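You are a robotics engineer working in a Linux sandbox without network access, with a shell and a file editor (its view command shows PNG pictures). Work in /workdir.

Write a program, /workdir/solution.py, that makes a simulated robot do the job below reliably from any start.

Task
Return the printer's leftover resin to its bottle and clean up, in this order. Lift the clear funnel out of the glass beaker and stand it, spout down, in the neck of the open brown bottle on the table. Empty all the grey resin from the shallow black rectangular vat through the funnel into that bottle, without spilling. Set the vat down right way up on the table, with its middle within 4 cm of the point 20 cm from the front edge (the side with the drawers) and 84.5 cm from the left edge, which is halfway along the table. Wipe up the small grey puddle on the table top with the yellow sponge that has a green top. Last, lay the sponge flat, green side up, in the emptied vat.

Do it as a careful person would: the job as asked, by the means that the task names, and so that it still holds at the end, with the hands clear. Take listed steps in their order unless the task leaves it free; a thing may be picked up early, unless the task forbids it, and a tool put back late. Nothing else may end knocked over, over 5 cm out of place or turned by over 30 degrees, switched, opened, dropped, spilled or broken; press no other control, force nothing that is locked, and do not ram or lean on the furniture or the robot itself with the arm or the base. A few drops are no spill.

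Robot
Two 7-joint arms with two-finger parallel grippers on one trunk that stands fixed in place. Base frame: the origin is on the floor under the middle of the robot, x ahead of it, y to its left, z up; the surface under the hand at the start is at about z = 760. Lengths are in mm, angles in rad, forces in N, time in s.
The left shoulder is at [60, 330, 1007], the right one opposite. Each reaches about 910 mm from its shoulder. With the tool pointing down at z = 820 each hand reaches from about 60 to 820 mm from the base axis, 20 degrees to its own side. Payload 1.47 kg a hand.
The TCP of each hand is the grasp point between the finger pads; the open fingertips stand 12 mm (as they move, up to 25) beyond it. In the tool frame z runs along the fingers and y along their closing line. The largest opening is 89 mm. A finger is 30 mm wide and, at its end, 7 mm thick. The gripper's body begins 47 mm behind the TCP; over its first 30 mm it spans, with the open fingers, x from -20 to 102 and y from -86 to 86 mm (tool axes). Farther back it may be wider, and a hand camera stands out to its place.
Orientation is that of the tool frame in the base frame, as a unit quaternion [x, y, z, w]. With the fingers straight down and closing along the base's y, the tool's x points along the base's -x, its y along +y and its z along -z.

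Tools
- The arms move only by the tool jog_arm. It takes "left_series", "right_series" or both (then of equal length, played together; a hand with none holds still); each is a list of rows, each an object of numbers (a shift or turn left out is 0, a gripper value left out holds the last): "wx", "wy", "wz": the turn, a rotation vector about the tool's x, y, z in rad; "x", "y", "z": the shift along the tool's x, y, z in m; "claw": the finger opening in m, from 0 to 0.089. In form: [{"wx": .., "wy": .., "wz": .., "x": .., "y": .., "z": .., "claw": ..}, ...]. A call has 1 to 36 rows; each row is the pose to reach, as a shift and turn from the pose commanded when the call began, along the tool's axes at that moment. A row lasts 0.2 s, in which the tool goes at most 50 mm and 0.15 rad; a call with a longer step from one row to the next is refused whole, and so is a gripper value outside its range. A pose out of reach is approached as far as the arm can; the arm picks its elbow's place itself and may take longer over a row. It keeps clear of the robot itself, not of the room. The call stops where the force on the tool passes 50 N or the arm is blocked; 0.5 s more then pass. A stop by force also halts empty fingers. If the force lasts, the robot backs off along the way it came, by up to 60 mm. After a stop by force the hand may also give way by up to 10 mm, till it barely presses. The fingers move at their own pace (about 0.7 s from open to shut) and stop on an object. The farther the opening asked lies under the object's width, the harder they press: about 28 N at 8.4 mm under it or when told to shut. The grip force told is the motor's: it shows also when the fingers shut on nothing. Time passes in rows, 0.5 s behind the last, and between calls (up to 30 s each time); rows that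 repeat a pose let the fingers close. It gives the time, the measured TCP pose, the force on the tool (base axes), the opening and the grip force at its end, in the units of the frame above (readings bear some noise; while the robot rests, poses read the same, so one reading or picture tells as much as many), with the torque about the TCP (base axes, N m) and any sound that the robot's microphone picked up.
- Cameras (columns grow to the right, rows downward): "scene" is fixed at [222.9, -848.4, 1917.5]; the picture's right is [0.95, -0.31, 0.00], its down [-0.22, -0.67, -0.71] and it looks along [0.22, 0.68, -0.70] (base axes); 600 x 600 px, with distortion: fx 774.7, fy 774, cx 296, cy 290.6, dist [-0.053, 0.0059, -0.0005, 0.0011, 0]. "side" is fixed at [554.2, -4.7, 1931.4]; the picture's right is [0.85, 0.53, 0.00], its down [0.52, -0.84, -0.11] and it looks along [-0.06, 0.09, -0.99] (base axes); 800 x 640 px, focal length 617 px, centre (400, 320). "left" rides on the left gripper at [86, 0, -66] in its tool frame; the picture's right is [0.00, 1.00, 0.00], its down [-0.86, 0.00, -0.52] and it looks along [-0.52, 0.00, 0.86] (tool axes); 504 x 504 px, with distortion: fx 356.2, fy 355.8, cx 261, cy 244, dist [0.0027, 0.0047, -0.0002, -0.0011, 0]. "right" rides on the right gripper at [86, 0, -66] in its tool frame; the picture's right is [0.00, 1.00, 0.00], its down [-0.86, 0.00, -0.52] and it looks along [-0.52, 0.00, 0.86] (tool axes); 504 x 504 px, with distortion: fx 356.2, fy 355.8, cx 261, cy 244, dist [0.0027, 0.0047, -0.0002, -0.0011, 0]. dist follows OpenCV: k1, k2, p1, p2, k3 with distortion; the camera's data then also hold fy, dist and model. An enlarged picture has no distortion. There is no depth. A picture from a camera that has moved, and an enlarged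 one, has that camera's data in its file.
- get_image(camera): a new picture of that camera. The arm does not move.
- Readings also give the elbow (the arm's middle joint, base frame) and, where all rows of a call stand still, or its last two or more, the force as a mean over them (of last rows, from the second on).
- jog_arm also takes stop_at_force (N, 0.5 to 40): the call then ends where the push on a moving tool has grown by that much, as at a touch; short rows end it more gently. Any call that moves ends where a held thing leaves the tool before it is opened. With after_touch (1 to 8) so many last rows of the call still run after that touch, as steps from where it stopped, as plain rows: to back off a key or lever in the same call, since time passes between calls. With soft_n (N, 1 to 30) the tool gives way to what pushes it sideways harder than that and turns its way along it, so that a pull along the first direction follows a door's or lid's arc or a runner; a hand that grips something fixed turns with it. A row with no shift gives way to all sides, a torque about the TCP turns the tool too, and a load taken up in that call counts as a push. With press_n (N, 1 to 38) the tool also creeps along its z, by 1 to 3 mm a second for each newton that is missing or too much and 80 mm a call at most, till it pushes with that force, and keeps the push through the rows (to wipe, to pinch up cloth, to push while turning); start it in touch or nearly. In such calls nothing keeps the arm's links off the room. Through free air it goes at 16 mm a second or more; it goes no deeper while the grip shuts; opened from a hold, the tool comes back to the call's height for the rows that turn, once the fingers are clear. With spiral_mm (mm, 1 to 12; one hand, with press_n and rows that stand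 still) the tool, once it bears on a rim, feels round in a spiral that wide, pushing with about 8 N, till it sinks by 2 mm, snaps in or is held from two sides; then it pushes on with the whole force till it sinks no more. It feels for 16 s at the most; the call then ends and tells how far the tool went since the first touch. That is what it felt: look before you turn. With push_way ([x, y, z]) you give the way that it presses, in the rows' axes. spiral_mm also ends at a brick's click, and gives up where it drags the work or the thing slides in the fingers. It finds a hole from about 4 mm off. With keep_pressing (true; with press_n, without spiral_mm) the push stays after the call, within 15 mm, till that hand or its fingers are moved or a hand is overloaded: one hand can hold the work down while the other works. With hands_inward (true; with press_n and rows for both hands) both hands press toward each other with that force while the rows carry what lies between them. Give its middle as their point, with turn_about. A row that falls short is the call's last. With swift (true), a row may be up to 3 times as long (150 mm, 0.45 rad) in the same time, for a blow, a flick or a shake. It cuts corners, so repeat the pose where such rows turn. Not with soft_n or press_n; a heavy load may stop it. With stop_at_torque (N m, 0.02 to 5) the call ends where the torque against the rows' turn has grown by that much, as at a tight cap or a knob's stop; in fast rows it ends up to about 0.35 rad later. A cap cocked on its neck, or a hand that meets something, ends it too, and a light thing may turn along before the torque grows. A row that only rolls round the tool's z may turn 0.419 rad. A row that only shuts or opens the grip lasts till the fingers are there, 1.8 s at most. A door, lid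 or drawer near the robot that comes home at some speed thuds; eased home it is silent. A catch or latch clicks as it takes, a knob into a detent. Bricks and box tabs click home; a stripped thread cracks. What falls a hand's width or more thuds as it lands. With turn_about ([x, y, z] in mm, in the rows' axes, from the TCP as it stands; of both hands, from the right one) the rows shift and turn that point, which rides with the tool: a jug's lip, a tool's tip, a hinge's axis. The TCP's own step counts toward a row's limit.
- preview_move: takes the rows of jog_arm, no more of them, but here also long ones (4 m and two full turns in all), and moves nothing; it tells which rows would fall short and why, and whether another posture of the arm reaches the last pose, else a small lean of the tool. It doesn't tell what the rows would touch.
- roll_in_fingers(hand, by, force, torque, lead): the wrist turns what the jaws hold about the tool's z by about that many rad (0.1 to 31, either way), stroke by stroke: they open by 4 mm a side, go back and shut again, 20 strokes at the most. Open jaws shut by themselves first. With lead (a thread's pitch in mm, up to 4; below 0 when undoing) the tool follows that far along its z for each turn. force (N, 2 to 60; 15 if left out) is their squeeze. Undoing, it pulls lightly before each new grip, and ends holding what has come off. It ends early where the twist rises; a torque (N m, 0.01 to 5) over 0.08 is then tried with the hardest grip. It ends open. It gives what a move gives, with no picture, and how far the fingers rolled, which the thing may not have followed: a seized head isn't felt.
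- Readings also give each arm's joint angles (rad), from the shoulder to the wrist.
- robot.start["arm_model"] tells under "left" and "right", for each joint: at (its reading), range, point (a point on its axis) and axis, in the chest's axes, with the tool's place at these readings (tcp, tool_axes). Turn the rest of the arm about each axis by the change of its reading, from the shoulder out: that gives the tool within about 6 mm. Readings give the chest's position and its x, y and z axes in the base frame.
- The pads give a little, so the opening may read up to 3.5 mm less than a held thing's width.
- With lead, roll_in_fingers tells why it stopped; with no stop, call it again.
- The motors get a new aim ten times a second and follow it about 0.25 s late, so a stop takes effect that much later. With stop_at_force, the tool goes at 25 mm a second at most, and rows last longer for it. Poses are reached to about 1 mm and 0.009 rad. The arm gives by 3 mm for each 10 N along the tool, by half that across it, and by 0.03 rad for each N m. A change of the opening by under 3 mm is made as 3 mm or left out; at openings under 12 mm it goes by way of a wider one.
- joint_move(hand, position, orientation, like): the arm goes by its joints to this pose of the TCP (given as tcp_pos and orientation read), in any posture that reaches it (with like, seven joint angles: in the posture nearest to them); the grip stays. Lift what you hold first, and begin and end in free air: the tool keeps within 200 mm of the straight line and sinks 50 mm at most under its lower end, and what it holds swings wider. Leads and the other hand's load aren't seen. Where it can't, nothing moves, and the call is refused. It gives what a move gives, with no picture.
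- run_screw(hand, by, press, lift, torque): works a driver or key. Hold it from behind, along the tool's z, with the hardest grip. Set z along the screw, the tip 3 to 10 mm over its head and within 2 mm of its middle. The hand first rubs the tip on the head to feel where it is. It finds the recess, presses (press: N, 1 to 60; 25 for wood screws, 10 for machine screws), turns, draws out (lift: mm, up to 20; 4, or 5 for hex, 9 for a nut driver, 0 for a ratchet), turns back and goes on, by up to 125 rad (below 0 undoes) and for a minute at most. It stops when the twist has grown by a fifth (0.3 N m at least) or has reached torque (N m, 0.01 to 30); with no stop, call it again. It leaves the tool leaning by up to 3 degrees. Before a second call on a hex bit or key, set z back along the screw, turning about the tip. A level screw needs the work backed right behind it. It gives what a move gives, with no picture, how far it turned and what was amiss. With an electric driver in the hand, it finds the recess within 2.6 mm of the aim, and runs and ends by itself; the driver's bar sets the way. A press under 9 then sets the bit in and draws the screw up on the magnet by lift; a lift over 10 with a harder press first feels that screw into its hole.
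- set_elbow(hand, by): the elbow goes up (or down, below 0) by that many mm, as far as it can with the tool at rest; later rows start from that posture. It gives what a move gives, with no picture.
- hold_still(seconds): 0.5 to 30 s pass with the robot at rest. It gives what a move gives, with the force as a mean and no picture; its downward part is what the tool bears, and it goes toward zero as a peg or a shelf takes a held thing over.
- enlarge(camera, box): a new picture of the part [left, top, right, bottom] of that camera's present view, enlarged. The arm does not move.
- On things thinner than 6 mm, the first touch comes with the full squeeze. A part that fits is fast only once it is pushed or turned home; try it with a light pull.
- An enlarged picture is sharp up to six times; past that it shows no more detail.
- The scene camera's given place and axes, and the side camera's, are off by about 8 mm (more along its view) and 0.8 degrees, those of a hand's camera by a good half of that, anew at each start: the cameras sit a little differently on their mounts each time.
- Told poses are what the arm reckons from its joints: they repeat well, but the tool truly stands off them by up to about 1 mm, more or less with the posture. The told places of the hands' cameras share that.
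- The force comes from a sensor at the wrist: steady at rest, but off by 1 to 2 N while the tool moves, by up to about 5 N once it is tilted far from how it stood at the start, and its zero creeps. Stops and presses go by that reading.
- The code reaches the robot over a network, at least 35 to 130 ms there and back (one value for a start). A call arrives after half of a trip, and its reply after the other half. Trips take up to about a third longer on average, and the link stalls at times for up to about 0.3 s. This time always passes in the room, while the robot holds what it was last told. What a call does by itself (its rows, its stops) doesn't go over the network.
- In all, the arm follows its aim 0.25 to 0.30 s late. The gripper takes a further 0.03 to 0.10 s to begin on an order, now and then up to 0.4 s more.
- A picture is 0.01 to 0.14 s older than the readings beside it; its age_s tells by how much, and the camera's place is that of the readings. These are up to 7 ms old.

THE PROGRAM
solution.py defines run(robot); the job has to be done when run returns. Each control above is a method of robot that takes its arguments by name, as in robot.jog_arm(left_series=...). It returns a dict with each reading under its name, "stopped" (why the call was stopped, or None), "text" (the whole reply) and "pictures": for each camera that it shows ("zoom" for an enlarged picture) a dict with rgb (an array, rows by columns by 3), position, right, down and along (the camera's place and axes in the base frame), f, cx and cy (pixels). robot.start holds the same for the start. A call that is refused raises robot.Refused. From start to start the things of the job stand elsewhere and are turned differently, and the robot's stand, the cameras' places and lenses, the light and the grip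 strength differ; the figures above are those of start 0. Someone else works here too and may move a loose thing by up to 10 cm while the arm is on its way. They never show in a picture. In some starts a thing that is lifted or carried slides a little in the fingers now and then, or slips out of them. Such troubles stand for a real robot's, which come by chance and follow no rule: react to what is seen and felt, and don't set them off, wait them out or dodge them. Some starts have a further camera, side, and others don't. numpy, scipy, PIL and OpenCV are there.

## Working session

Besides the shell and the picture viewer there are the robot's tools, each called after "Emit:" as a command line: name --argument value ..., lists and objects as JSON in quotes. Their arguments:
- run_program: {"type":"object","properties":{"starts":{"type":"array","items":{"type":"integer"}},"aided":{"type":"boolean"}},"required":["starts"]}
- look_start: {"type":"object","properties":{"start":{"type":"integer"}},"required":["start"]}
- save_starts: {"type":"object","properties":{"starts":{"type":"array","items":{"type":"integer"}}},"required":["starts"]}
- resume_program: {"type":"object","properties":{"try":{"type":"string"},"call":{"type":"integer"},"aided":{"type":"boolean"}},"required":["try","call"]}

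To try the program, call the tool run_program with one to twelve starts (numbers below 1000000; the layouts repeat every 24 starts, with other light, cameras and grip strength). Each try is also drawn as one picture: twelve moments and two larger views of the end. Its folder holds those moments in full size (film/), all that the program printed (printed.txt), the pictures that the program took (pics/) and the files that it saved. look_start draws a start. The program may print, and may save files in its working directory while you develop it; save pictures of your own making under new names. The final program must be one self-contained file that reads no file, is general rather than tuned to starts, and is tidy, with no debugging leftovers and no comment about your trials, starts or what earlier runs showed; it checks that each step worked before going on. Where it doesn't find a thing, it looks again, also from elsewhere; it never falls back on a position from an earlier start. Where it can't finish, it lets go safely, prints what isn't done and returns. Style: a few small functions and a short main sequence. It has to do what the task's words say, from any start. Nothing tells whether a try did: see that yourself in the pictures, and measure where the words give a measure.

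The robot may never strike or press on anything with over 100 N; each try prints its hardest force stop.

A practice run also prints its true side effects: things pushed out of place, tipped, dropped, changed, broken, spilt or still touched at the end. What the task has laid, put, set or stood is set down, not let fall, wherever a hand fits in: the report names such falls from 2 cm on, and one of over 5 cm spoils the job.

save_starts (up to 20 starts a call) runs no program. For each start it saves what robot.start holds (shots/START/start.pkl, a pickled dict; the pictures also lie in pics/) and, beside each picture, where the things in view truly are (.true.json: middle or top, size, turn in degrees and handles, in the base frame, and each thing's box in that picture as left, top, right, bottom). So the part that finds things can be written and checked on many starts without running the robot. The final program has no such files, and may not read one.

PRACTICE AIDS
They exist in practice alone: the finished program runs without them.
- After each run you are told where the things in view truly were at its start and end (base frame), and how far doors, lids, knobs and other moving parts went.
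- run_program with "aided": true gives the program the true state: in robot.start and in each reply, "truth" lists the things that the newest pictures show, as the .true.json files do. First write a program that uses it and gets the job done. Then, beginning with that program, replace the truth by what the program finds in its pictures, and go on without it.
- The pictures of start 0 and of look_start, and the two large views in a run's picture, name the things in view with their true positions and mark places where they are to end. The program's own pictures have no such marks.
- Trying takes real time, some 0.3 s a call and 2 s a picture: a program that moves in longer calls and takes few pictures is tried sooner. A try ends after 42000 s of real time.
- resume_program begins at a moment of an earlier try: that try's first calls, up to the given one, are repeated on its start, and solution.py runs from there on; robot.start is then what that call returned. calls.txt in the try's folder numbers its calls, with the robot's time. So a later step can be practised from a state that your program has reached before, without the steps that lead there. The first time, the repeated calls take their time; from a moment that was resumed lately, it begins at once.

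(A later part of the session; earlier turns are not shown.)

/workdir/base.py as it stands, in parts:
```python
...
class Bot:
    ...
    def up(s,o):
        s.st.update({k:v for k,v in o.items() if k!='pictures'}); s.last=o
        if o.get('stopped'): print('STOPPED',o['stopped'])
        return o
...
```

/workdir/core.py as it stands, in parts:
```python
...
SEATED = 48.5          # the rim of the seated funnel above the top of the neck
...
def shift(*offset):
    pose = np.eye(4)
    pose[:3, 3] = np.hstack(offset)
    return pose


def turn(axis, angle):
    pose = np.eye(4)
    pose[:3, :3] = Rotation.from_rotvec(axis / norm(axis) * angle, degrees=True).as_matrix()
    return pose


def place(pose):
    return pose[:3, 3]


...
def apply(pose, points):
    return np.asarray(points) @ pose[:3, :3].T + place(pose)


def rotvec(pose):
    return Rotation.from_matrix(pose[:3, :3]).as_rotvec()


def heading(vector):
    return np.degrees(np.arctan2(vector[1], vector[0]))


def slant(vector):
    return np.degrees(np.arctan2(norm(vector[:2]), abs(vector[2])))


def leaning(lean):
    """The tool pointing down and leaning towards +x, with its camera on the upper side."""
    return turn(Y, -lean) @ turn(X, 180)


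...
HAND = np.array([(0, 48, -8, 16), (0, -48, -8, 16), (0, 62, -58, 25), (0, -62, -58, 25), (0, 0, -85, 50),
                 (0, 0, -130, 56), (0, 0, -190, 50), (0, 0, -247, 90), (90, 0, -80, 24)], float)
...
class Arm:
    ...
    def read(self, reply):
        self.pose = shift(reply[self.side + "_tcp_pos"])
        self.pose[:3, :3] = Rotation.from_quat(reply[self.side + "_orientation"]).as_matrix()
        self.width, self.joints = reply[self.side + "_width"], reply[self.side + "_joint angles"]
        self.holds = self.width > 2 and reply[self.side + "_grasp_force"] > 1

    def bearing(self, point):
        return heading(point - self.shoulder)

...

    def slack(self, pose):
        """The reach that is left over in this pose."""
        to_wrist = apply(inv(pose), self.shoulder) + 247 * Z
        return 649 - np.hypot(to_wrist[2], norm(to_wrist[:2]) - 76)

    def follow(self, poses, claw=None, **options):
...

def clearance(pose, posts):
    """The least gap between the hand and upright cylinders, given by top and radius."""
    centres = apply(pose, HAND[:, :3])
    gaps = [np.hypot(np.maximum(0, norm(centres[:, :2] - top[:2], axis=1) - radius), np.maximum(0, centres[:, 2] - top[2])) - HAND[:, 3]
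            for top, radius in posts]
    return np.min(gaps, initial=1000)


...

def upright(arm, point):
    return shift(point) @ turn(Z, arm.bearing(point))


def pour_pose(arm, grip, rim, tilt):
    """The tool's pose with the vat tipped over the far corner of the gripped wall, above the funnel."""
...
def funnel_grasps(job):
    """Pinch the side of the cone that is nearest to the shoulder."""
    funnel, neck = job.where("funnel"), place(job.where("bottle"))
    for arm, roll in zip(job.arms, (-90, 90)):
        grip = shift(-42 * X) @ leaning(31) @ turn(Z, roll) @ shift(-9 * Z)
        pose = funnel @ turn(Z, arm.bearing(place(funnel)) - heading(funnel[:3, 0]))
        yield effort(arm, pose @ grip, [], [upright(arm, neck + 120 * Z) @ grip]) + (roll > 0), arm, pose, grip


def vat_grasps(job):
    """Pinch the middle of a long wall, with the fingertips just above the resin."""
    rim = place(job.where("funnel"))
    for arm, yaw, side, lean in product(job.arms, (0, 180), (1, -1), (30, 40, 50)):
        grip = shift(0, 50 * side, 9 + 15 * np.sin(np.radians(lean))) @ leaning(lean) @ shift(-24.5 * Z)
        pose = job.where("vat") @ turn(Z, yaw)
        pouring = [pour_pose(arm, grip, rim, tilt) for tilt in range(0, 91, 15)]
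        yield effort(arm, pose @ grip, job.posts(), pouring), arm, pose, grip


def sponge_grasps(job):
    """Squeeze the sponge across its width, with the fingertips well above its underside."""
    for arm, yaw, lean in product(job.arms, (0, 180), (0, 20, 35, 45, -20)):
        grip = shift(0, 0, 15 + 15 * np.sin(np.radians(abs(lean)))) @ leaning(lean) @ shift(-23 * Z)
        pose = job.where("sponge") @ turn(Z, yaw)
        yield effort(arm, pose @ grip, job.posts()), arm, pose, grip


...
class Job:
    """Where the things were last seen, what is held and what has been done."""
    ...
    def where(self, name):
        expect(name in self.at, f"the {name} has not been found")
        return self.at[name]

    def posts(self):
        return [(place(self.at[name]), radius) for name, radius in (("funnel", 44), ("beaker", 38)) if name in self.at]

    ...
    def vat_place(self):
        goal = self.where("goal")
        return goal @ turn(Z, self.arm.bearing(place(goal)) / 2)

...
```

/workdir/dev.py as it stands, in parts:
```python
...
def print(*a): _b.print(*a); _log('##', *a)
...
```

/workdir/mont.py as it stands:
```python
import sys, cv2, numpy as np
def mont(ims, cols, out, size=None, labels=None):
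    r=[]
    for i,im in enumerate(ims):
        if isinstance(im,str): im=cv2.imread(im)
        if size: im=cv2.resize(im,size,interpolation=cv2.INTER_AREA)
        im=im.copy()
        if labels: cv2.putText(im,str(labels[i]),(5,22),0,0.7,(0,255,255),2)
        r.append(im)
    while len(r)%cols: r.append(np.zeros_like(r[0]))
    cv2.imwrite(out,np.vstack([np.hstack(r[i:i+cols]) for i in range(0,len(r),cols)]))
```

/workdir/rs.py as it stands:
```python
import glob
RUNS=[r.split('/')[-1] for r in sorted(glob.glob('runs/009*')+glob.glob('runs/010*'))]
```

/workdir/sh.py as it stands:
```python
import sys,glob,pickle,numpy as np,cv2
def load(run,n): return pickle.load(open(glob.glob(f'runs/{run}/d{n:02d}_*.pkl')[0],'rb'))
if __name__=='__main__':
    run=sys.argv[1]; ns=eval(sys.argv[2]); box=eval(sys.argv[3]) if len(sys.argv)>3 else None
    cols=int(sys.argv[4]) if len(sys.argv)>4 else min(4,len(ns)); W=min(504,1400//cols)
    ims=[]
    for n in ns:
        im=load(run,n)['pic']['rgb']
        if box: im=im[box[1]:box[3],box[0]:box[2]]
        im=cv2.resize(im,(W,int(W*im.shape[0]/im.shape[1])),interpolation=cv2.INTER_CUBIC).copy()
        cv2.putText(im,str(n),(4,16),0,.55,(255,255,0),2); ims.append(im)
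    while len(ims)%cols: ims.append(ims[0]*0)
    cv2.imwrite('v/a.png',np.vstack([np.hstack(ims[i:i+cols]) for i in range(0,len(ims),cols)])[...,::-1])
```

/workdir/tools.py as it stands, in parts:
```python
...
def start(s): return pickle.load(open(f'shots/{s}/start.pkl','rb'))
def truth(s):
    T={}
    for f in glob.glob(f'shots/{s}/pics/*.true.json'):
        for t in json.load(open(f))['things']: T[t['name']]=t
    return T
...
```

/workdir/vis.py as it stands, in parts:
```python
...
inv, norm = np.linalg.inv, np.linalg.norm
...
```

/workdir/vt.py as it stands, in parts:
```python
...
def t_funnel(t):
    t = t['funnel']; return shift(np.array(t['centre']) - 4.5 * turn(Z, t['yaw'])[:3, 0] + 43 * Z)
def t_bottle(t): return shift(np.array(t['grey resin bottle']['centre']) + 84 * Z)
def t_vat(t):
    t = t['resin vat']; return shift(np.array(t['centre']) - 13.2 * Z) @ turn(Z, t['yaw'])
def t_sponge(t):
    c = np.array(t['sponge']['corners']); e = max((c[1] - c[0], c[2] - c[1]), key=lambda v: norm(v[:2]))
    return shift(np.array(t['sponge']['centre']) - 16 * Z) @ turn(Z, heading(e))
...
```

```bash
cd /workdir && grep -B7 -A14 'not straight' runs/013_start3/log.txt | cut -c1-170; echo; grep -n 'look.*gre' runs/013_start2/log.txt;  grep -A22 'look 14 ' runs/013_start2/log.txt | cut -c1-170; sed -n 56,66p runs/013_start6/calls.txt
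```

```text
look 13 approach 
    fit locate funnel [439. 251. 874.] yaw57 tilt1 q0.75 d [ 0.  0. -0.] ERR [-1.  1. -0.]
  r 123.6 [413 212 882] w5.3 g19.9 F[0.5 0.  0.9] q[-1.2 -0.8  2.   1.9  1.3  0.6  0.8] 
  r 127.1 [ 413  211 1057] w5.3 g19.9 F[0.  0.  0.2] q[-1.  -0.7  1.7  1.7  0.9  0.9  1. ] 
  r 130.9 [ 570  124 1054] w5.3 g19.7 F[-0.1  0.   0.5] q[-1.5 -0.7  1.8  1.5  1.   1.   1. ] 
look 14 stand_funnel fun[ 603  148 1003] t1
    fit stand_funnel funnel [ 619.  143. 1050.] yaw39 tilt15 q0.30 d [  2. -18.   5.] ERR [ 14. -10.   4.]
## Looking again: the funnel is not straight in the fingers
  r 136.5 [414 212 951] w5.3 g20.2 F[-0.2  0.   0.1] q[-1.1 -0.7  1.9  1.8  1.1  0.7  0.9] 
  r 139.8 [414 212 900] w5.3 g20.3 F[-0.2  0.2  0.1] q[-1.2 -0.8  2.   1.9  1.2  0.6  0.8] 
  r 144.0 [413 212 882] w5.3 g19.8 F[-0.2  0.2  0.9] q[-1.2 -0.8  2.   1.9  1.3  0.6  0.8] ['stopped in row 18 (right hand): the force on the tool changed by as much as w
  r 145.4 [414 212 882] w26.0 g0.0 F[-0.4  0.3  0.5] q[-1.2 -0.8  2.   1.9  1.3  0.6  0.8] 
  r 147.2 [410 207 892] w26.0 g0.1 F[ 0.2 -0.3  0.6] q[-1.1 -0.8  2.   1.9  1.2  0.6  0.8] 
  r 148.6 [410 207 892] w32.0 g0.0 F[ 0.2 -0.4  0.5] q[-1.1 -0.8  2.   1.9  1.2  0.6  0.8] 
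  r 150.8 [393 181 944] w32.0 g0.1 F[0.1 0.  0.3] q[-1.  -0.7  1.8  2.   1.1  0.7  0.8] 
  r 156.3 [ 318 -330 1076] w32.0 g0.0 F[0.5 0.  0.4] q[-0.3 -1.1  0.2  2.6  0.2  1.3 -0.2] 
  l 160.1 [ 500    0 1120] w88.7 g0.1 F[-0.1  0.3  0.3] q[ 0.3 -0.3  0.4  2.4  0.5  0.1 -0.4] 
look 15 survey fun[439 245 831] t0
    cal [-1.7 -4.7  0.6] q0.39
  l 162.9 [ 420  140 1149] w88.7 g0.0 F[ 0.  -0.2  0.2] q[ 0.1 -0.8  0.3  2.5  0.4  0.7 -0.3] 
look 16 survey 
    cal [-1.9 -5.   1.1] q0.72

6:look 1 survey fun[490 295 831] t0 res[ 508 -155  773] t0 gre[658 220 844] t0 spo[520 180 776] tNone
137:look 34 approach fun[660 217 934] t1 gre[660 222 844] t0
look 14 stand_funnel fun[ 658  214 1004] t1
    fit stand_funnel funnel [ 659.  216. 1046.] yaw-10 tilt1 q0.67 d [-1. -2. -1.] ERR [ 1. -3. -1.]
    fit locate bottle [658. 219. 928.] yaw0 tilt0 q0.68 d [-3. -0.  0.] ERR [-0. -1.  0.]
  l 143.4 [ 612  229 1054] w5.2 g18.6 F[ 0.8 -1.2 -1.6] q[-0.7 -0.1  0.9  2.1  0.2  0.6  1.4] 
  l 146.7 [ 614  228 1003] w5.2 g19.4 F[ 0.8 -1.3 -1.7] q[-0.7 -0.1  0.9  2.2  0.1  0.4  1.5] 
  l 151.0 [614 229 984] w5.2 g19.0 F[ 1.4 -1.5 -1.1] q[-0.7 -0.   0.9  2.2  0.1  0.4  1.5] ['stopped in row 18 (left hand): the force on the tool changed by as much as wa
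  l 152.5 [613 230 984] w26.0 g0.0 F[ 1.  -1.1 -1.4] q[-0.7 -0.   0.9  2.2  0.1  0.4  1.5] 
  l 154.2 [608 230 995] w26.0 g0.0 F[ 0.8 -1.2 -1.6] q[-0.7 -0.1  0.9  2.2  0.2  0.4  1.5] 
  l 155.7 [608 230 995] w32.0 g0.0 F[ 0.8 -1.2 -1.5] q[-0.7 -0.1  0.9  2.2  0.2  0.4  1.5] 
  l 157.9 [ 576  237 1045] w32.0 g0.0 F[ 1.1 -1.1 -1.5] q[-0.6 -0.3  0.8  2.2  0.4  0.6  1.3] 
look 15 put fun[657 216 934] t0
    fit locate funnel [657. 220. 978.] yaw-11 tilt1 q0.83 d [-1.  1.  1.] ERR [-1. -1.  1.]
  l 164.7 [ 349 -125  989] w32.0 g0.1 F[ 0.3 -0.6 -0.6] q[ 0.1 -0.1  0.9  2.3  0.5  0.5 -0.6] 
look 16 approach 
    fit locate vat [ 510. -157.  760.] yaw-72 tilt0 q0.73 d [ 2. -3.  0.] ERR [ 2. -2.  0.]
  l 173.3 [ 448 -126  857] w32.0 g0.1 F[-0.1 -0.6 -0.5] q[ 0.2  0.4  0.6  2.1 -0.   0.2 -0.5] 
look 17 approach 
    fit locate vat [ 508. -157.  760.] yaw-72 tilt0 q0.64 d [-0. -2.  0.] ERR [ 0. -2.  0.]
  l 178.2 [ 456 -161  798] w32.0 g0.0 F[ 0.1 -0.9 -0.7] q[ 0.4  0.6  0.4  2.  -0.1  0.1 -0.4] 
look 18 approach 
    fit locate vat [ 509. -157.  760.] yaw-72 tilt0 q0.67 d [-0.  1.  0.] ERR [ 1. -2.  0.]
  l 181.7 [ 456 -162  798] w8.0 g20.4 F[ 0.  -0.7 -0.5] q[ 0.4  0.6  0.4  2.  -0.1  0.1 -0.4] 
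  l 184.1 [ 456 -162  817] w8.0 g19.8 F[ 0.2 -0.9 -4.7] q[ 0.4  0.6  0.5  2.  -0.1  0.2 -0.4] 
56 191.1 s jog_arm
57 191.2 s get_image
58 198.9 s jog_arm
59 199.0 s get_image
60 202.3 s jog_arm
61 203.3 s jog_arm
62 203.4 s get_image
63 205.8 s jog_arm
64 214.0 s jog_arm
65 217.4 s jog_arm
66 220.6 s jog_arm
```

```bash
cd /workdir && grep -A45 'look 18 ' runs/013_start2/log.txt | cut -c1-150 | tail -42; python - <<'E'
from sh import load
import cv2,numpy as np
L=[('013_start3',14),('013_start2',14),('013_start2',22),('013_start2',23),('013_start2',24),('013_start2',25),('013_start2',26),('013_start2',27)]
ims=[cv2.resize(load(*a)['pic']['rgb'],(360,360),interpolation=cv2.INTER_AREA) for a in L]
cv2.imwrite('v/a.png',np.vstack([np.hstack(ims[:4]),np.hstack(ims[4:])])[...,::-1])
E
```

```text
  l 187.2 [ 456 -161  918] w8.0 g20.1 F[ 0.  -1.1 -4.4] q[ 0.3  0.4  0.6  2.  -0.   0.4 -0.4] 
look 19 check_vat_grip res[ 507 -155  892] t1
    fit vat_slide vat [ 508. -156.  880.] yaw-72 tilt0 q0.86 d [-1.  1.  0.] ERR [ 1. -1.  2.]
  l 194.1 [ 414 -136 1048] w8.0 g19.9 F[ 0.6 -0.9 -5. ] q[ 0.7  0.1  0.3  1.8 -0.6  0.9  1.1] 
look 20 check_vat_grip res[ 433  -88 1022] t1
    fit vat_slide vat [ 433.  -88. 1010.] yaw-11 tilt1 q0.89 d [-2.  1. -0.] ERR [ 0. -0.  1.]
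  l 203.1 [ 550  210 1048] w8.0 g19.5 F[ 0.3 -1.  -5.2] q[ 0.5 -0.3 -0.2  2.3 -0.2  0.6  0.2] 
  l 206.0 [ 588  300 1047] w8.0 g19.8 F[ 0.9 -1.2 -4.9] q[ 0.4 -0.2 -0.4  2.2 -0.   0.6 -0.1] 
look 21 check_vat_grip res[ 607  348 1021] t1
    fit vat_slide vat [ 608.  348. 1010.] yaw-11 tilt1 q0.81 d [-2.  1.  0.] ERR [1. 0. 2.]
    fit locate funnel [657. 220. 977.] yaw-11 tilt1 q0.89 d [1. 0. 1.] ERR [-0. -1.  0.]
  l 209.1 [ 569  237 1047] w8.0 g20.0 F[ 0.8 -0.8 -5. ] q[ 0.4 -0.2 -0.2  2.2 -0.1  0.6  0.1] 
  l 213.1 [ 586  262 1048] w8.0 g19.5 F[ 0.4 -1.3 -4.3] q[ 0.5 -0.1 -0.3  2.1 -0.1  0.8 -0.5] 
look 22 empty_vat res[ 622  304 1031] t14
    fit vat_slide vat [ 622.  307. 1020.] yaw-34 tilt15 q0.80 d [-1.  1.  0.] ERR [0. 3. 2.]
  l 222.1 [ 615  284 1055] w8.0 g20.1 F[ 0.4 -1.1 -4.5] q[ 0.5 -0.  -0.4  2.  -0.   0.8 -1.2] 
look 23 empty_vat res[ 670  301 1048] t29
    fit vat_slide vat [ 673.  306. 1038.] yaw-65 tilt30 q0.80 d [-1.  1.  1.] ERR [3. 5. 3.]
  l 231.1 [ 634  286 1060] w8.0 g19.9 F[ 0.6 -1.3 -4.7] q[ 0.5 -0.  -0.4  2.  -0.   0.6 -1.7] 
look 24 empty_vat res[ 691  278 1063] t44
    fit vat_slide vat [ 698.  283. 1055.] yaw-85 tilt45 q0.77 d [-1.  1.  1.] ERR [7. 5. 5.]
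  l 237.9 [ 632  280 1061] w8.0 g19.8 F[ 1.3 -2.2 -5.7] q[ 0.4 -0.1 -0.4  2.3 -0.2  0.1 -1.9] 
look 25 empty_vat res[ 682  257 1077] t64
    fit vat_slide vat [ 692.  261. 1073.] yaw-88 tilt65 q0.83 d [-1.  1.  1.] ERR [10.  4.  9.]
  l 245.0 [ 613  275 1052] w8.0 g19.8 F[ 1.3 -2.9 -6.9] q[-0.7 -0.1  0.8  2.6 -0.1 -0.6 -2.1] 
look 26 empty_vat res[ 651  242 1081] t87
    fit vat_slide vat [ 663.  245. 1081.] yaw-75 tilt88 q0.76 d [-1.  2.  1.] ERR [12.  3. 13.]
look 27 drains 
look 28 drains 
look 29 drains 
look 30 drains 
look 31 drains 
  l 288.3 [ 569  236 1047] w8.0 g19.7 F[ 0.8 -1.2 -4.7] q[ 0.7 -0.2 -0.5  2.2 -0.2  0.6  0.1] 
  l 296.2 [ 426  -83 1050] w8.0 g19.4 F[ 0.8 -1.3 -4.7] q[ 0.8 -0.1  0.1  2.1 -0.4  0.7  0.8] 
  l 301.7 [ 404 -129  867] w8.0 g19.9 F[ 0.8 -1.1 -4.7] q[ 1.   0.3 -0.   2.2 -0.8  0.4  1.2] 
  l 304.9 [ 404 -130  816] w8.0 g20.2 F[ 0.5 -1.2 -4.4] q[ 1.   0.4 -0.1  2.1 -1.   0.3  1.4] 
  l 309.5 [ 404 -130  798] w8.0 g20.1 F[ 0.5 -1.3 -3. ] q[ 1.   0.4 -0.1  2.1 -1.   0.2  1.5] ['stopped in row 20 (left hand): the force on the tool c
  l 311.2 [ 404 -130  798] w27.6 g0.1 F[ 0.7 -1.2 -1.1] q[ 1.   0.4 -0.1  2.1 -1.   0.2  1.5] 
  l 313.1 [ 399 -128  808] w27.6 g0.0 F[ 0.8 -1.3 -1.3] q[ 1.   0.4 -0.1  2.1 -1.   0.2  1.4] 
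  l 314.6 [ 398 -128  809] w31.6 g0.1 F[ 0.8 -1.3 -1.2] q[ 1.   0.4 -0.1  2.1 -1.   0.2  1.4] 
  l 316.8 [ 371 -115  860] w31.6 g0.0 F[ 1.  -1.3 -1.3] q[ 1.   0.2 -0.   2.3 -0.9  0.3  1.3] 
look 32 put res[434 -88 773] t0
```

View /workdir/v/a.png

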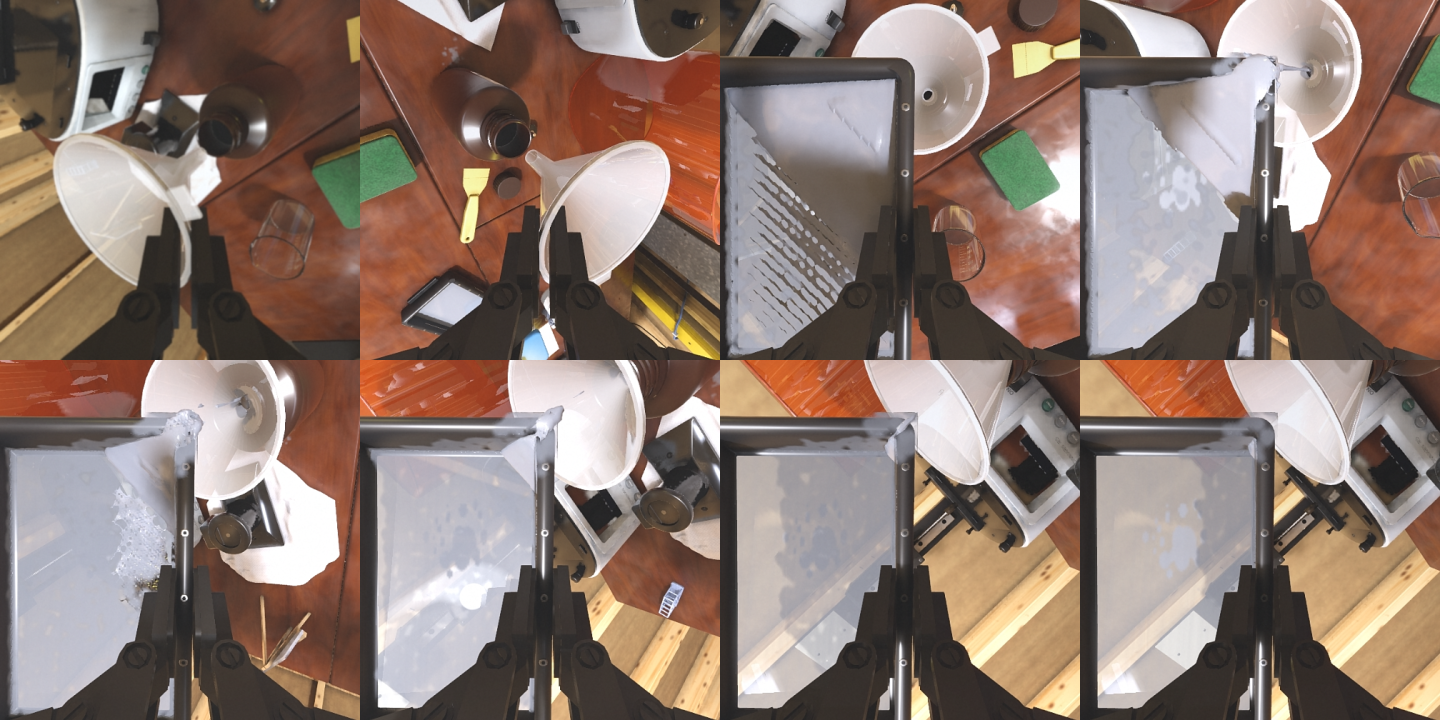

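```bash
cd /workdir && grep -A30 'look 32 ' runs/013_start2/log.txt | cut -c1-150; python - <<'E'
from sh import load
import numpy as np
for n in range(14,41):
    try: d=load('013_start2',n)
    except: break
    t=d['truth']; print(n,[ (t[k]['centre'],t[k].get('tilt')) for k in ('funnel','grey resin bottle') if k in t])
E
```

```text
look 32 put res[434 -88 773] t0
    fit locate vat [435. -89. 760.] yaw-24 tilt0 q0.79 d [-1.  0.  0.] ERR [ 1. -1.  0.]
  l 322.3 [521 179 998] w88.4 g0.0 F[-0.4 -0.2  0.1] q[ 0.7  0.  -0.4  1.9  0.   1.2  0.3] 
look 33 approach 
    cal [ 2.8  0.6 -4.6] q0.69
    fit locate sponge [521. 180. 760.] yaw-0 tilt0 q0.88 d [ 1.  0. -0.] ERR [ 1. -0. -0.]
  l 329.0 [520 180 868] w88.4 g0.0 F[ 0.1 -0.2  0.5] q[ 0.7  0.2 -0.4  2.1  0.1  0.8  0.2] 
look 34 approach fun[660 217 934] t1 gre[660 222 844] t0
    cal [ 2.4  0.5 -4.9] q0.83
    fit locate sponge [521. 180. 760.] yaw0 tilt0 q0.80 d [ 0. -0.  0.] ERR [ 1. -0.  0.]
  l 333.3 [522 180 798] w88.4 g0.0 F[-0.2 -0.3  0.2] q[ 0.7  0.3 -0.4  2.2  0.2  0.7  0.2] 
look 35 approach 
    cal [ 2.6  0.6 -4.9] q0.83
    fit locate sponge [521. 180. 761.] yaw-0 tilt0 q0.69 d [-0.  0.  1.] ERR [ 1. -0.  1.]
  l 335.4 [522 179 800] w47.2 g6.6 F[-0.3 -0.2  4.8] q[ 0.7  0.3 -0.4  2.2  0.2  0.7  0.2] 
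  l 341.4 [411 102 866] w46.4 g5.1 F[ 0.  -0.3  0.5] q[ 0.9 -0.  -0.3  2.4 -0.   0.8 -0.5] 
  l 344.4 [410 101 817] w46.4 g4.7 F[ 0.  -0.2  0.5] q[ 0.9  0.1 -0.3  2.4  0.   0.6 -0.5] 
  l 348.0 [410 101 803] w46.8 g6.0 F[-0.4  0.2  2.4] q[ 0.9  0.1 -0.3  2.4  0.1  0.6 -0.5] ['stopped in row 15 (left hand): the force on the tool chan
  l 355.9 [397 104 798] w47.2 g6.9 F[3.3 1.6 5.5] q[ 0.9  0.1 -0.3  2.5  0.   0.6 -0.5] 
  l 363.8 [429 115 798] w47.2 g6.8 F[-3.2 -2.5  5.7] q[ 0.8  0.2 -0.2  2.4  0.1  0.6 -0.6] 
  l 368.8 [411 102 798] w47.2 g6.5 F[-3.2 -1.2  5.6] q[ 0.8  0.1 -0.2  2.4  0.   0.6 -0.5] 
  l 372.7 [ 402  239 1068] w46.4 g5.0 F[ 0.  -0.5 -0.2] q[ 0.6 -0.6 -0.3  2.3 -0.1  1.2 -0.2] 
look 36 look_past_load spo[ 405  237 1040] tNone
  l 375.9 [ 284   53 1071] w46.4 g5.0 F[ 0.  -0.4  0.1] q[ 0.7 -0.6  0.1  2.3  0.   1.2  0.3] 
look 37 look_past_load spo[ 287   52 1043] tNone
    grey 0
  l 378.4 [ 381  -29 1071] w46.4 g5.1 F[ 0.  -0.5 -0.1] q[ 0.7 -0.1  0.1  1.9  0.   1.2 -0. ] 
look 38 look_past_load spo[ 384  -32 1042] tNone
    fit locate vat [437. -89. 760.] yaw-24 tilt0 q0.72 d [2. 1. 0.] ERR [ 3. -1.  0.]
  l 382.6 [437 -90 870] w46.4 g4.7 F[ 0.  -0.3  0.2] q[ 0.7  0.4  0.1  1.8 -0.1  0.9  0.5] 
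  l 385.9 [437 -89 818] w46.4 g5.1 F[ 0.  -0.2  0.4] q[ 0.7  0.5  0.1  1.8 -0.1  0.8  0.5] 
14 [([658.0, 214.0, 1004.0], 1), ([658.0, 220.0, 844.0], 0)]
15 [([657.0, 216.0, 934.0], 0), ([658.0, 220.0, 844.0], 0)]
16 [([657.0, 216.0, 934.0], 0), ([658.0, 220.0, 844.0], 0)]
17 [([657.0, 216.0, 934.0], 0), ([658.0, 220.0, 844.0], 0)]
18 [([657.0, 216.0, 934.0], 0), ([658.0, 220.0, 844.0], 0)]
19 [([657.0, 216.0, 934.0], 0), ([658.0, 220.0, 844.0], 0)]
20 [([657.0, 216.0, 934.0], 0), ([658.0, 220.0, 844.0], 0)]
21 [([657.0, 216.0, 934.0], 0), ([658.0, 220.0, 844.0], 0)]
22 [([657.0, 216.0, 934.0], 0), ([658.0, 220.0, 844.0], 0)]
23 [([657.0, 216.0, 934.0], 0), ([658.0, 220.0, 844.0], 0)]
24 [([657.0, 216.0, 934.0], 0), ([658.0, 220.0, 844.0], 0)]
25 [([657.0, 216.0, 934.0], 0), ([658.0, 220.0, 844.0], 0)]
26 [([657.0, 216.0, 934.0], 0), ([658.0, 220.0, 844.0], 0)]
27 [([657.0, 216.0, 934.0], 0), ([658.0, 220.0, 844.0], 0)]
28 [([657.0, 216.0, 934.0], 0), ([658.0, 220.0, 844.0], 0)]
29 [([657.0, 216.0, 934.0], 0), ([658.0, 220.0, 844.0], 0)]
30 [([657.0, 216.0, 934.0], 0), ([658.0, 220.0, 844.0], 0)]
31 [([657.0, 216.0, 934.0], 0), ([658.0, 220.0, 844.0], 0)]
32 [([657.0, 216.0, 934.0], 0), ([658.0, 220.0, 844.0], 0)]
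33 [([657.0, 216.0, 934.0], 0), ([658.0, 220.0, 844.0], 0)]
34 [([660.0, 217.0, 934.0], 1), ([660.0, 222.0, 844.0], 0)]
35 [([660.0, 217.0, 934.0], 1), ([660.0, 222.0, 844.0], 0)]
36 [([660.0, 217.0, 934.0], 1), ([660.0, 222.0, 844.0], 0)]
37 [([660.0, 217.0, 934.0], 1), ([660.0, 222.0, 844.0], 0)]
38 [([660.0, 217.0, 934.0], 1), ([660.0, 222.0, 844.0], 0)]
39 [([660.0, 217.0, 934.0], 1), ([660.0, 222.0, 844.0], 0)]
40 [([660.0, 217.0, 934.0], 1), ([660.0, 222.0, 844.0], 0)]
```

View /workdir/runs/013_start2/film.png

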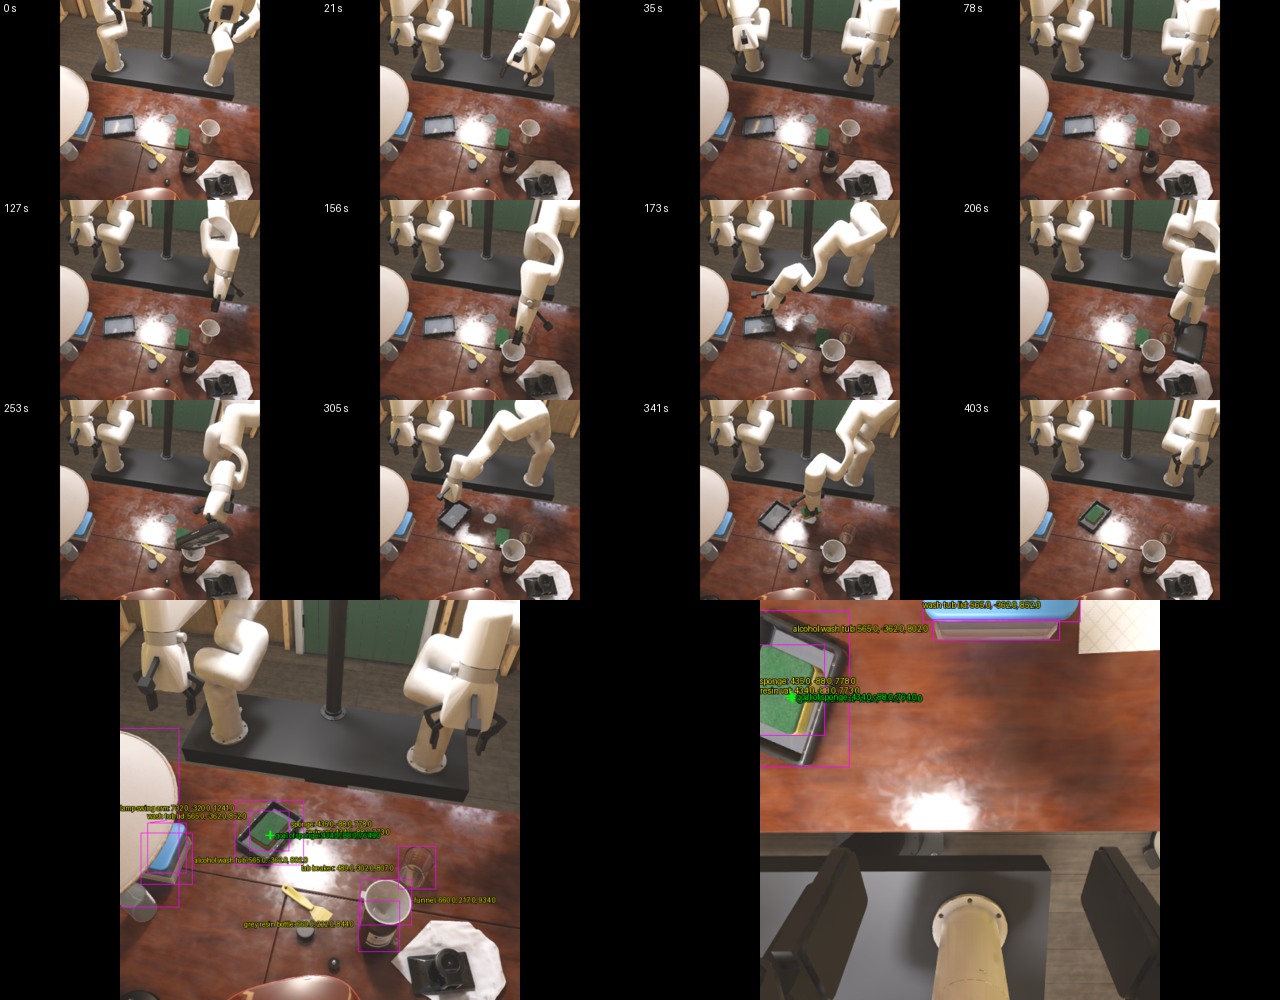

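```bash
cd /workdir && python - <<'E'
from tools import *
T=truth(2); print(T['sponge']); print(list(T))
for s in range(24):
    T=truth(s); print(s,{k[:6]:(np.array(T[k]['centre'][:2]).astype(int).tolist(),T[k].get('yaw')) for k in ('funnel','grey resin bottle','resin vat','sponge') if k in T}, T['table top'].get('top',T['table top'].get('centre')))
E
cat vt.py | head -40
```

```text
{'name': 'sponge', 'centre': [520.0, 180.0, 776.0], 'corners': [[565.0, 150.0, 789.0], [565.0, 210.0, 763.0], [475.0, 210.0, 763.0], [475.0, 150.0, 763.0]], 'top_z': 792.0, 'box': [202, 199, 243, 254]}
['funnel', 'resin bottle', 'resin vat', 'grey resin bottle', 'table top', 'sponge', 'vat']
0 {'funnel': ([540, 245], -90.0), 'grey r': ([723, 97], 178.0), 'resin ': ([605, -210], 143.0), 'sponge': ([381, 175], None)} [682.0, -137.0, 760.0]
1 {'funnel': ([540, 296], -90.0), 'grey r': ([783, -30], 145.0), 'resin ': ([607, -162], 162.0), 'sponge': ([684, 201], None)} [683.0, -86.0, 760.0]
2 {'funnel': ([490, 295], -90.0), 'grey r': ([658, 220], 98.0), 'resin ': ([508, -155], 108.0), 'sponge': ([520, 180], None)} [632.0, -87.0, 760.0]
3 {'funnel': ([440, 245], -90.0), 'grey r': ([607, 155], 143.0), 'resin ': ([473, -195], 21.0), 'sponge': ([451, 141], None)} [582.0, -137.0, 760.0]
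4 {'funnel': ([540, 295], -90.0), 'grey r': ([693, 205], 31.0), 'resin ': ([568, -165], -159.0), 'sponge': ([431, 306], None)} [682.0, -87.0, 760.0]
5 {'funnel': ([540, 245], -90.0), 'grey r': ([707, 156], -12.0), 'resin ': ([529, -221], -86.0), 'sponge': ([405, 202], None)} [682.0, -137.0, 760.0]
6 {'funnel': ([490, 296], -90.0), 'grey r': ([644, 199], -5.0), 'resin ': ([532, -140], 20.0), 'sponge': ([330, 272], None)} [633.0, -86.0, 760.0]
7 {'funnel': ([440, 246], -90.0), 'grey r': ([610, 158], -106.0), 'resin ': ([495, -201], 44.0), 'sponge': ([459, 30], None)} [582.0, -136.0, 760.0]
8 {'funnel': ([490, 246], -90.0), 'grey r': ([637, 147], 24.0), 'resin ': ([525, -196], 168.0), 'sponge': ([334, 210], None)} [633.0, -136.0, 760.0]
9 {'funnel': ([540, 295], -90.0), 'grey r': ([741, 203], 92.0), 'resin ': ([547, -151], -81.0), 'sponge': ([408, 303], None)} [682.0, -87.0, 760.0]
10 {'funnel': ([540, 245], -90.0), 'grey r': ([723, 97], 178.0), 'resin ': ([576, -218], 118.0), 'sponge': ([570, 130], None)} [682.0, -137.0, 760.0]
11 {'funnel': ([540, 296], -90.0), 'grey r': ([677, 194], 153.0), 'resin ': ([542, -173], -102.0), 'sponge': ([342, 198], None)} [683.0, -86.0, 760.0]
12 {'funnel': ([540, 295], -90.0), 'grey r': ([723, 147], 178.0), 'resin ': ([568, -179], -21.0), 'sponge': ([424, 322], None)} [682.0, -87.0, 760.0]
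13 {'funnel': ([540, 245], -90.0), 'grey r': ([785, -86], -59.0), 'resin ': ([533, -231], -3.0), 'sponge': ([406, 213], None)} [682.0, -137.0, 760.0]
14 {'funnel': ([540, 245], -90.0), 'grey r': ([723, 97], 178.0), 'resin ': ([531, -209], -149.0), 'sponge': ([618, 131], None)} [682.0, -137.0, 760.0]
15 {'funnel': ([490, 245], -90.0), 'grey r': ([555, 129], -74.0), 'resin ': ([514, -204], -90.0), 'sponge': ([319, 186], None)} [632.0, -137.0, 760.0]
16 {'funnel': ([490, 245], -90.0), 'grey r': ([572, 145], 93.0), 'resin ': ([515, -204], 108.0), 'sponge': ([328, 227], None)} [632.0, -137.0, 760.0]
17 {'funnel': ([490, 245], -90.0), 'grey r': ([669, 134], -180.0), 'resin ': ([513, -183], 175.0), 'sponge': ([556, 140], None)} [632.0, -137.0, 760.0]
18 {'funnel': ([490, 245], -90.0), 'grey r': ([614, 154], 155.0), 'resin ': ([490, -244], -172.0), 'sponge': ([302, 246], None)} [632.0, -137.0, 760.0]
19 {'funnel': ([540, 195], -90.0), 'grey r': ([723, 47], 178.0), 'resin ': ([575, -270], 92.0), 'sponge': ([570, 80], None)} [682.0, -187.0, 760.0]
20 {'funnel': ([490, 195], -90.0), 'grey r': ([641, 80], 162.0), 'resin ': ([468, -203], 101.0), 'sponge': ([520, 80], None)} [632.0, -187.0, 760.0]
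21 {'funnel': ([440, 245], -90.0), 'grey r': ([609, 155], 71.0), 'resin ': ([490, -208], 93.0), 'sponge': ([470, 130], None)} [582.0, -137.0, 760.0]
22 {'funnel': ([490, 296], -90.0), 'grey r': ([632, 188], -22.0), 'resin ': ([482, -147], 12.0), 'sponge': ([340, 293], None)} [633.0, -86.0, 760.0]
23 {'funnel': ([490, 296], -90.0), 'grey r': ([689, 209], -98.0), 'resin ': ([545, -132], -162.0), 'sponge': ([570, 198], None)} [633.0, -86.0, 760.0]
import pickle, glob, time, numpy as np, cv2
from vis import *
from tools import ld, start, truth, mont
from rs import RUNS
np.set_printoptions(precision=1, suppress=True, linewidth=200)
def pose_of(r, s):
    T = shift(r[s + '_tcp_pos']); T[:3, :3] = Rotation.from_quat(r[s + '_orientation']).as_matrix(); return T
def draw(view, model, pose, z=2, col=(0,255,255), im=None):
    if im is None:
        im = np.nan_to_num(np.exp(view.colour) - 10, nan=0); im = (255 * (np.clip(im,0,255) / 255) ** .7).astype(np.uint8)[..., ::-1]
        im = cv2.resize(im, None, fx=z, fy=z, interpolation=cv2.INTER_CUBIC)
    c = view.contrast(model, pose[None], 1.5)[0]
    for u, v, s in zip(*view.pixels(pose, model[:, :3]), c):
        if np.isfinite(s): cv2.circle(im, (int(round(u * z + (z - 1) / 2)), int(round(v * z + (z - 1) / 2))), 2, col if s > .3 else (255, 0, 255), -1)
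    return im
def calibrate(pairs):
    views = []
    for p, T in pairs:
        v = View(p, T); v.matrix = v.matrix @ T; v.eye = apply(inv(T), v.eye); views.append(v)
    T, q = fit(FINGERS, views, np.eye(4), (14, 14, 14, 0, 0, 0))
    return -place(T), q

import os
CAL = pickle.load(open('cal.pkl', 'rb')) if os.path.exists('cal.pkl') else {}
def mk(r, d): return View(d['pic'], d['pose'], d['width'], CAL[r, d['side']])
def t_funnel(t):
    t = t['funnel']; return shift(np.array(t['centre']) - 4.5 * turn(Z, t['yaw'])[:3, 0] + 43 * Z)
def t_bottle(t): return shift(np.array(t['grey resin bottle']['centre']) + 84 * Z)
def t_vat(t):
    t = t['resin vat']; return shift(np.array(t['centre']) - 13.2 * Z) @ turn(Z, t['yaw'])
def t_sponge(t):
    c = np.array(t['sponge']['corners']); e = max((c[1] - c[0], c[2] - c[1]), key=lambda v: norm(v[:2]))
    return shift(np.array(t['sponge']['centre']) - 16 * Z) @ turn(Z, heading(e))
def yawerr(A, B): return (heading(A[:3, 0]) - heading(B[:3, 0]) + 90) % 180 - 90
```

```bash
cd /workdir && python - <<'E'
s=open('core.py').read()
a=s.index("def clearance"); b=s.index("def upright")
s=s[:a]+'''def clearance(pose, top, radius):
    """The gap between the hand and an upright cylinder."""
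    offsets = apply(pose, HAND[:, :3]) - top
    return min(np.hypot(np.maximum(0, norm(offsets[:, :2], axis=1) - radius), np.maximum(0, offsets[:, 2])) - HAND[:, 3])


def effort(arm, pose, posts):
    """How awkward it is for the arm to come down to a pose between posts."""
    way_in = [pose] + [shift(height * Z) @ pose @ shift(-70 * Z) for height in (0, 65, 130)]
    crowding = sum(max(0, 40 - min(clearance(each, *post) for each in way_in)) ** 2 for post in posts)
    twist = abs(arm.twist(pose))
    return twist / 2 + 10 * max(0, twist - 160) + slant(pose[:3, 2]) + (crowding + 2 * max(0, 50 - arm.slack(pose)) ** 2) / 8


'''+s[b:]
s=s.replace('''    def slack(self, pose):
        """The reach that is left over in this pose."""
        to_wrist = apply(inv(pose), self.shoulder) + 247 * Z
        return 649 - np.hypot(to_wrist[2], norm(to_wrist[:2]) - 76)
''','''    def slack(self, pose, flipped=False):
        """The reach that is left over in this pose. The wrist flips where the arm has to fold up."""
        to_wrist = apply(inv(pose), self.shoulder) + 247 * Z
        return 649 - np.hypot(to_wrist[2], norm(to_wrist[:2]) + (76 if flipped else -76))
''')
s=s.replace('''    funnel, neck = job.where("funnel"), place(job.where("bottle"))
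    for arm, roll in zip(job.arms, (-90, 90)):
        grip = shift(-42 * X) @ leaning(31) @ turn(Z, roll) @ shift(-9 * Z)
        pose = funnel @ turn(Z, arm.bearing(place(funnel)) - heading(funnel[:3, 0]))
        yield effort(arm, pose @ grip, [], [upright(arm, neck + 120 * Z) @ grip]) + (roll > 0), arm, pose, grip
''','''    funnel, neck = job.where("funnel"), place(job.where("bottle"))
    for arm, roll in zip(job.arms, (-90, 90)):
        grip = shift(-42 * X) @ leaning(31) @ turn(Z, roll) @ shift(-9 * Z)
        pose = funnel @ turn(Z, arm.bearing(place(funnel)) - heading(funnel[:3, 0]))
        yield sum(effort(arm, each @ grip, []) for each in (pose, upright(arm, neck + 120 * Z))) + roll / 3, arm, pose, grip
''')
s=s.replace('''        pouring = [pour_pose(arm, grip, rim, tilt) for tilt in range(0, 91, 15)]
        yield effort(arm, pose @ grip, job.posts(), pouring), arm, pose, grip
''','''        folded = arm.slack(pose @ grip @ shift(-70 * Z)) > 280
        slack = min(arm.slack(pour_pose(arm, grip, rim, tilt), folded) for tilt in range(0, 91, 15))
        yield effort(arm, pose @ grip, job.posts()) + np.interp(slack, (-150, 0, 50), (350, 200, 0)), arm, pose, grip
''')
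open('core.py','w').write(s)
E
cat > plan.py <<'E'
import sys
from core import *
from tools import start,truth
from vt import t_funnel,t_bottle,t_vat,t_sponge
class R:
    def __init__(s,n): s.start=start(n)
def job_of(n):
    T=truth(n); j=Job(R(n)); j.T=T
    j.at.update(funnel=t_funnel(T),bottle=t_bottle(T),vat=t_vat(T),sponge=t_sponge(T))
    j.at['goal']=shift(np.array(T['table top']['centre'])+(-200,0,0)); return j
if __name__=='__main__':
  for n in range(24):
    j=job_of(n)
    c,arm,pose,grip=min(funnel_grasps(j),key=lambda g:g[0]); out='%2d F %s %3.0f'%(n,arm.side[0],c)
    j.at['beaker']=j.at['funnel']@shift(-19*Z); j.at['funnel']=shift(SEATED*Z)@j.at['bottle']
    for tag in 'VG':
        c,arm,pose,grip=min(vat_grasps(j),key=lambda g:g[0]); P=pose@grip; rim=place(j.at['funnel'])
        sl=[min(arm.slack(pour_pose(arm,grip,rim,t),f) for t in range(0,91,15)) for f in (0,1)]
        out+=' | %s %s c%3.0f L%.0f sd%2d tw%3.0f sl%3.0f/%3.0f p%4.0f/%4.0f'%(tag,arm.side[0],c,slant(P[:3,2]),np.sign(grip[1,3]),arm.twist(P),arm.slack(P),arm.slack(P@shift(-70*Z)),*sl)
        j.arm=arm; j.at['vat']=j.vat_place()
    c,arm,pose,grip=min(sponge_grasps(j),key=lambda g:g[0]); P=pose@grip
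    way=[P]+[shift(h*Z)@P@shift(-70*Z) for h in (0,65,130)]
    out+=' | S %s c%3.0f L%3.0f tw%4.0f sl%3.0f gaps %s'%(arm.side[0],c,np.degrees(np.arcsin(grip[0,2])),arm.twist(P),arm.slack(P),[int(min(clearance(w,*p) for w in way)) for p in j.posts()])
    print(out)
E
python plan.py
```

```text
Traceback (most recent call last):
  File "/workdir/plan.py", line 13, in <module>
    j=job_of(n)
  File "/workdir/plan.py", line 10, in job_of
    j.at['goal']=shift(np.array(T['table top']['centre'])+(-200,0,0)); return j
                                ~~~~~~~~~~~~~~^^^^^^^^^^
KeyError: 'centre'
```

```bash
cd /workdir && sed -i "s/T\['table top'\]\['centre'\]/T['table top']['top']/" plan.py && python plan.py
```

```text
 0 F l 122 | V l c 32 L30 sd 1 tw  4 sl 87/122 p 104/ -48 | G l c 40 L30 sd 1 tw 20 sl231/262 p 104/ -48 | S r c  1 L  0 tw  -2 sl125 gaps [224, 50]
 1 F l 153 | V r c 60 L40 sd 1 tw-40 sl237/267 p  66/ -85 | G l c 79 L50 sd 1 tw 59 sl249/262 p  68/ -81 | S l c 39 L  0 tw  77 sl 87 gaps [128, 51]
 2 F l 122 | V l c 41 L30 sd-1 tw-21 sl200/231 p 187/  36 | G l c 45 L30 sd-1 tw 29 sl251/278 p 187/  36 | S l c248 L 45 tw  19 sl390 gaps [84, 0]
 3 F l 122 | V l c 66 L30 sd 1 tw 73 sl134/132 p 215/  66 | G l c 42 L30 sd 1 tw 24 sl292/322 p 215/  66 | S l c361 L 45 tw  18 sl437 gaps [97, -9]
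 4 F l 122 | V l c 62 L30 sd 1 tw 64 sl109/114 p 155/   4 | G l c 44 L30 sd-1 tw 27 sl221/249 p 155/   4 | S l c179 L 45 tw -89 sl314 gaps [186, 13]
 5 F l 122 | V l c 47 L30 sd-1 tw-34 sl133/158 p 133/ -18 | G l c 40 L30 sd 1 tw 20 sl231/262 p 133/ -18 | S l c 31 L 20 tw  21 sl438 gaps [188, 55]
 6 F l 122 | V l c 62 L30 sd 1 tw 64 sl152/157 p 195/  45 | G l c 45 L30 sd-1 tw 29 sl252/279 p 195/  45 | S r c 10 L  0 tw  21 sl 64 gaps [192, 40]
 7 F l 122 | V l c 73 L30 sd-1 tw-86 sl 86/ 76 p 214/  64 | G l c 42 L30 sd 1 tw 24 sl293/323 p 214/  64 | S l c 22 L  0 tw -45 sl224 gaps [78, 135]
 8 F l 122 | V l c 47 L30 sd 1 tw 34 sl154/179 p 189/  39 | G l c 45 L30 sd-1 tw 30 sl211/238 p 189/  39 | S r c 14 L  0 tw  28 sl118 gaps [180, 38]
 9 F l 122 | V l c 47 L30 sd-1 tw-33 sl172/197 p 113/ -39 | G l c 44 L30 sd-1 tw 27 sl221/249 p 113/ -39 | S l c 31 L 20 tw -23 sl456 gaps [231, 49]
10 F l 122 | V l c 36 L30 sd-1 tw-12 sl106/140 p 104/ -48 | G l c 40 L30 sd 1 tw 20 sl231/262 p 104/ -48 | S l c250 L 45 tw  22 sl325 gaps [97, 0]
11 F l 122 | V l c 57 L30 sd-1 tw-54 sl138/150 p 167/  16 | G l c 44 L30 sd-1 tw 27 sl221/249 p 167/  16 | S l c 22 L  0 tw -44 sl411 gaps [208, 98]
12 F l 122 | V l c 40 L30 sd 1 tw 21 sl141/173 p 117/ -34 | G l c 44 L30 sd-1 tw 27 sl221/249 p 117/ -34 | S r c 51 L 35 tw   2 sl117 gaps [216, 29]
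13 F r 182 | V l c104 L50 sd 1 tw 45 sl146/178 p  42/-106 | G l c 96 L50 sd-1 tw 29 sl223/272 p  42/-106 | S l c 16 L  0 tw  -3 sl357 gaps [329, 29]
14 F l 122 | V l c 70 L30 sd 1 tw 80 sl 70/ 65 p 104/ -48 | G l c 40 L30 sd 1 tw 20 sl231/262 p 104/ -48 | S l c179 L 20 tw -67 sl162 gaps [10, 27]
15 F l 122 | V l c 49 L30 sd-1 tw-38 sl152/175 p 248/ 100 | G l c 41 L30 sd 1 tw 22 sl263/293 p 248/ 100 | S r c  9 L  0 tw  19 sl146 gaps [112, 68]
16 F l 122 | V l c 39 L30 sd-1 tw-19 sl158/191 p 240/  91 | G l c 41 L30 sd 1 tw 22 sl263/293 p 240/  91 | S r c  2 L  0 tw   4 sl106 gaps [126, 50]
17 F l 122 | V l c 51 L30 sd 1 tw 41 sl166/187 p 160/   9 | G l c 45 L30 sd-1 tw 30 sl211/237 p 160/   9 | S l c283 L  0 tw-156 sl192 gaps [7, 16]
18 F l 122 | V l c 60 L30 sd 1 tw 60 sl109/117 p 210/  60 | G l c 41 L30 sd 1 tw 22 sl263/293 p 210/  60 | S l c  8 L  0 tw  17 sl465 gaps [170, 40]
19 F l 122 | V l c 48 L30 sd-1 tw-36 sl 64/ 89 p  88/ -64 | G l c 41 L30 sd 1 tw 22 sl193/224 p  88/ -64 | S l c252 L 45 tw  27 sl300 gaps [97, 0]
20 F l 122 | V l c 41 L30 sd-1 tw-23 sl189/219 p 166/  15 | G l c 42 L30 sd 1 tw 23 sl223/253 p 166/  15 | S l c253 L 45 tw  29 sl340 gaps [62, 0]
21 F l 122 | V l c 46 L30 sd-1 tw-33 sl168/194 p 214/  64 | G l c 42 L30 sd 1 tw 24 sl292/322 p 214/  64 | S l c252 L 45 tw  27 sl408 gaps [82, 0]
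22 F l 122 | V l c 60 L30 sd 1 tw 59 sl189/197 p 203/  53 | G l c 40 L30 sd 1 tw 20 sl301/332 p 203/  53 | S l c 35 L 20 tw  30 sl515 gaps [207, 61]
23 F l 122 | V l c 60 L30 sd 1 tw 60 sl155/162 p 159/   8 | G l c 45 L30 sd-1 tw 29 sl252/279 p 159/   8 | S r c239 L-20 tw 130 sl 45 gaps [62, 5]
```

```bash
cd /workdir && cat core.py > solution.py && cat >> solution.py <<'E'


def run(robot):
    arm = Arm(robot, "right")
    grip = shift(0, -50, 9 + 15 * np.sin(np.radians(40))) @ leaning(40) @ shift(-24.5 * Z)
    print(place(arm.pose), slant(arm.pose[:3,2]))
    for poses in ([pour_pose(arm, grip, np.array([643, 200, 976.]), t) for t in range(0, 91, 10)], [shift(-20 * X) @ arm.pose]):
        rows = []
        for pose in poses:
            change = inv(arm.pose) @ pose
            rows.append(dict(zip(("x", "y", "z", "wx", "wy", "wz"), np.r_[place(change) / 1000, rotvec(change)].tolist())))
        r = robot.preview_move(right_series=rows)
        print({k: v for k, v in r.items() if k != 'pictures'})
E
```

```text
(no output)
```

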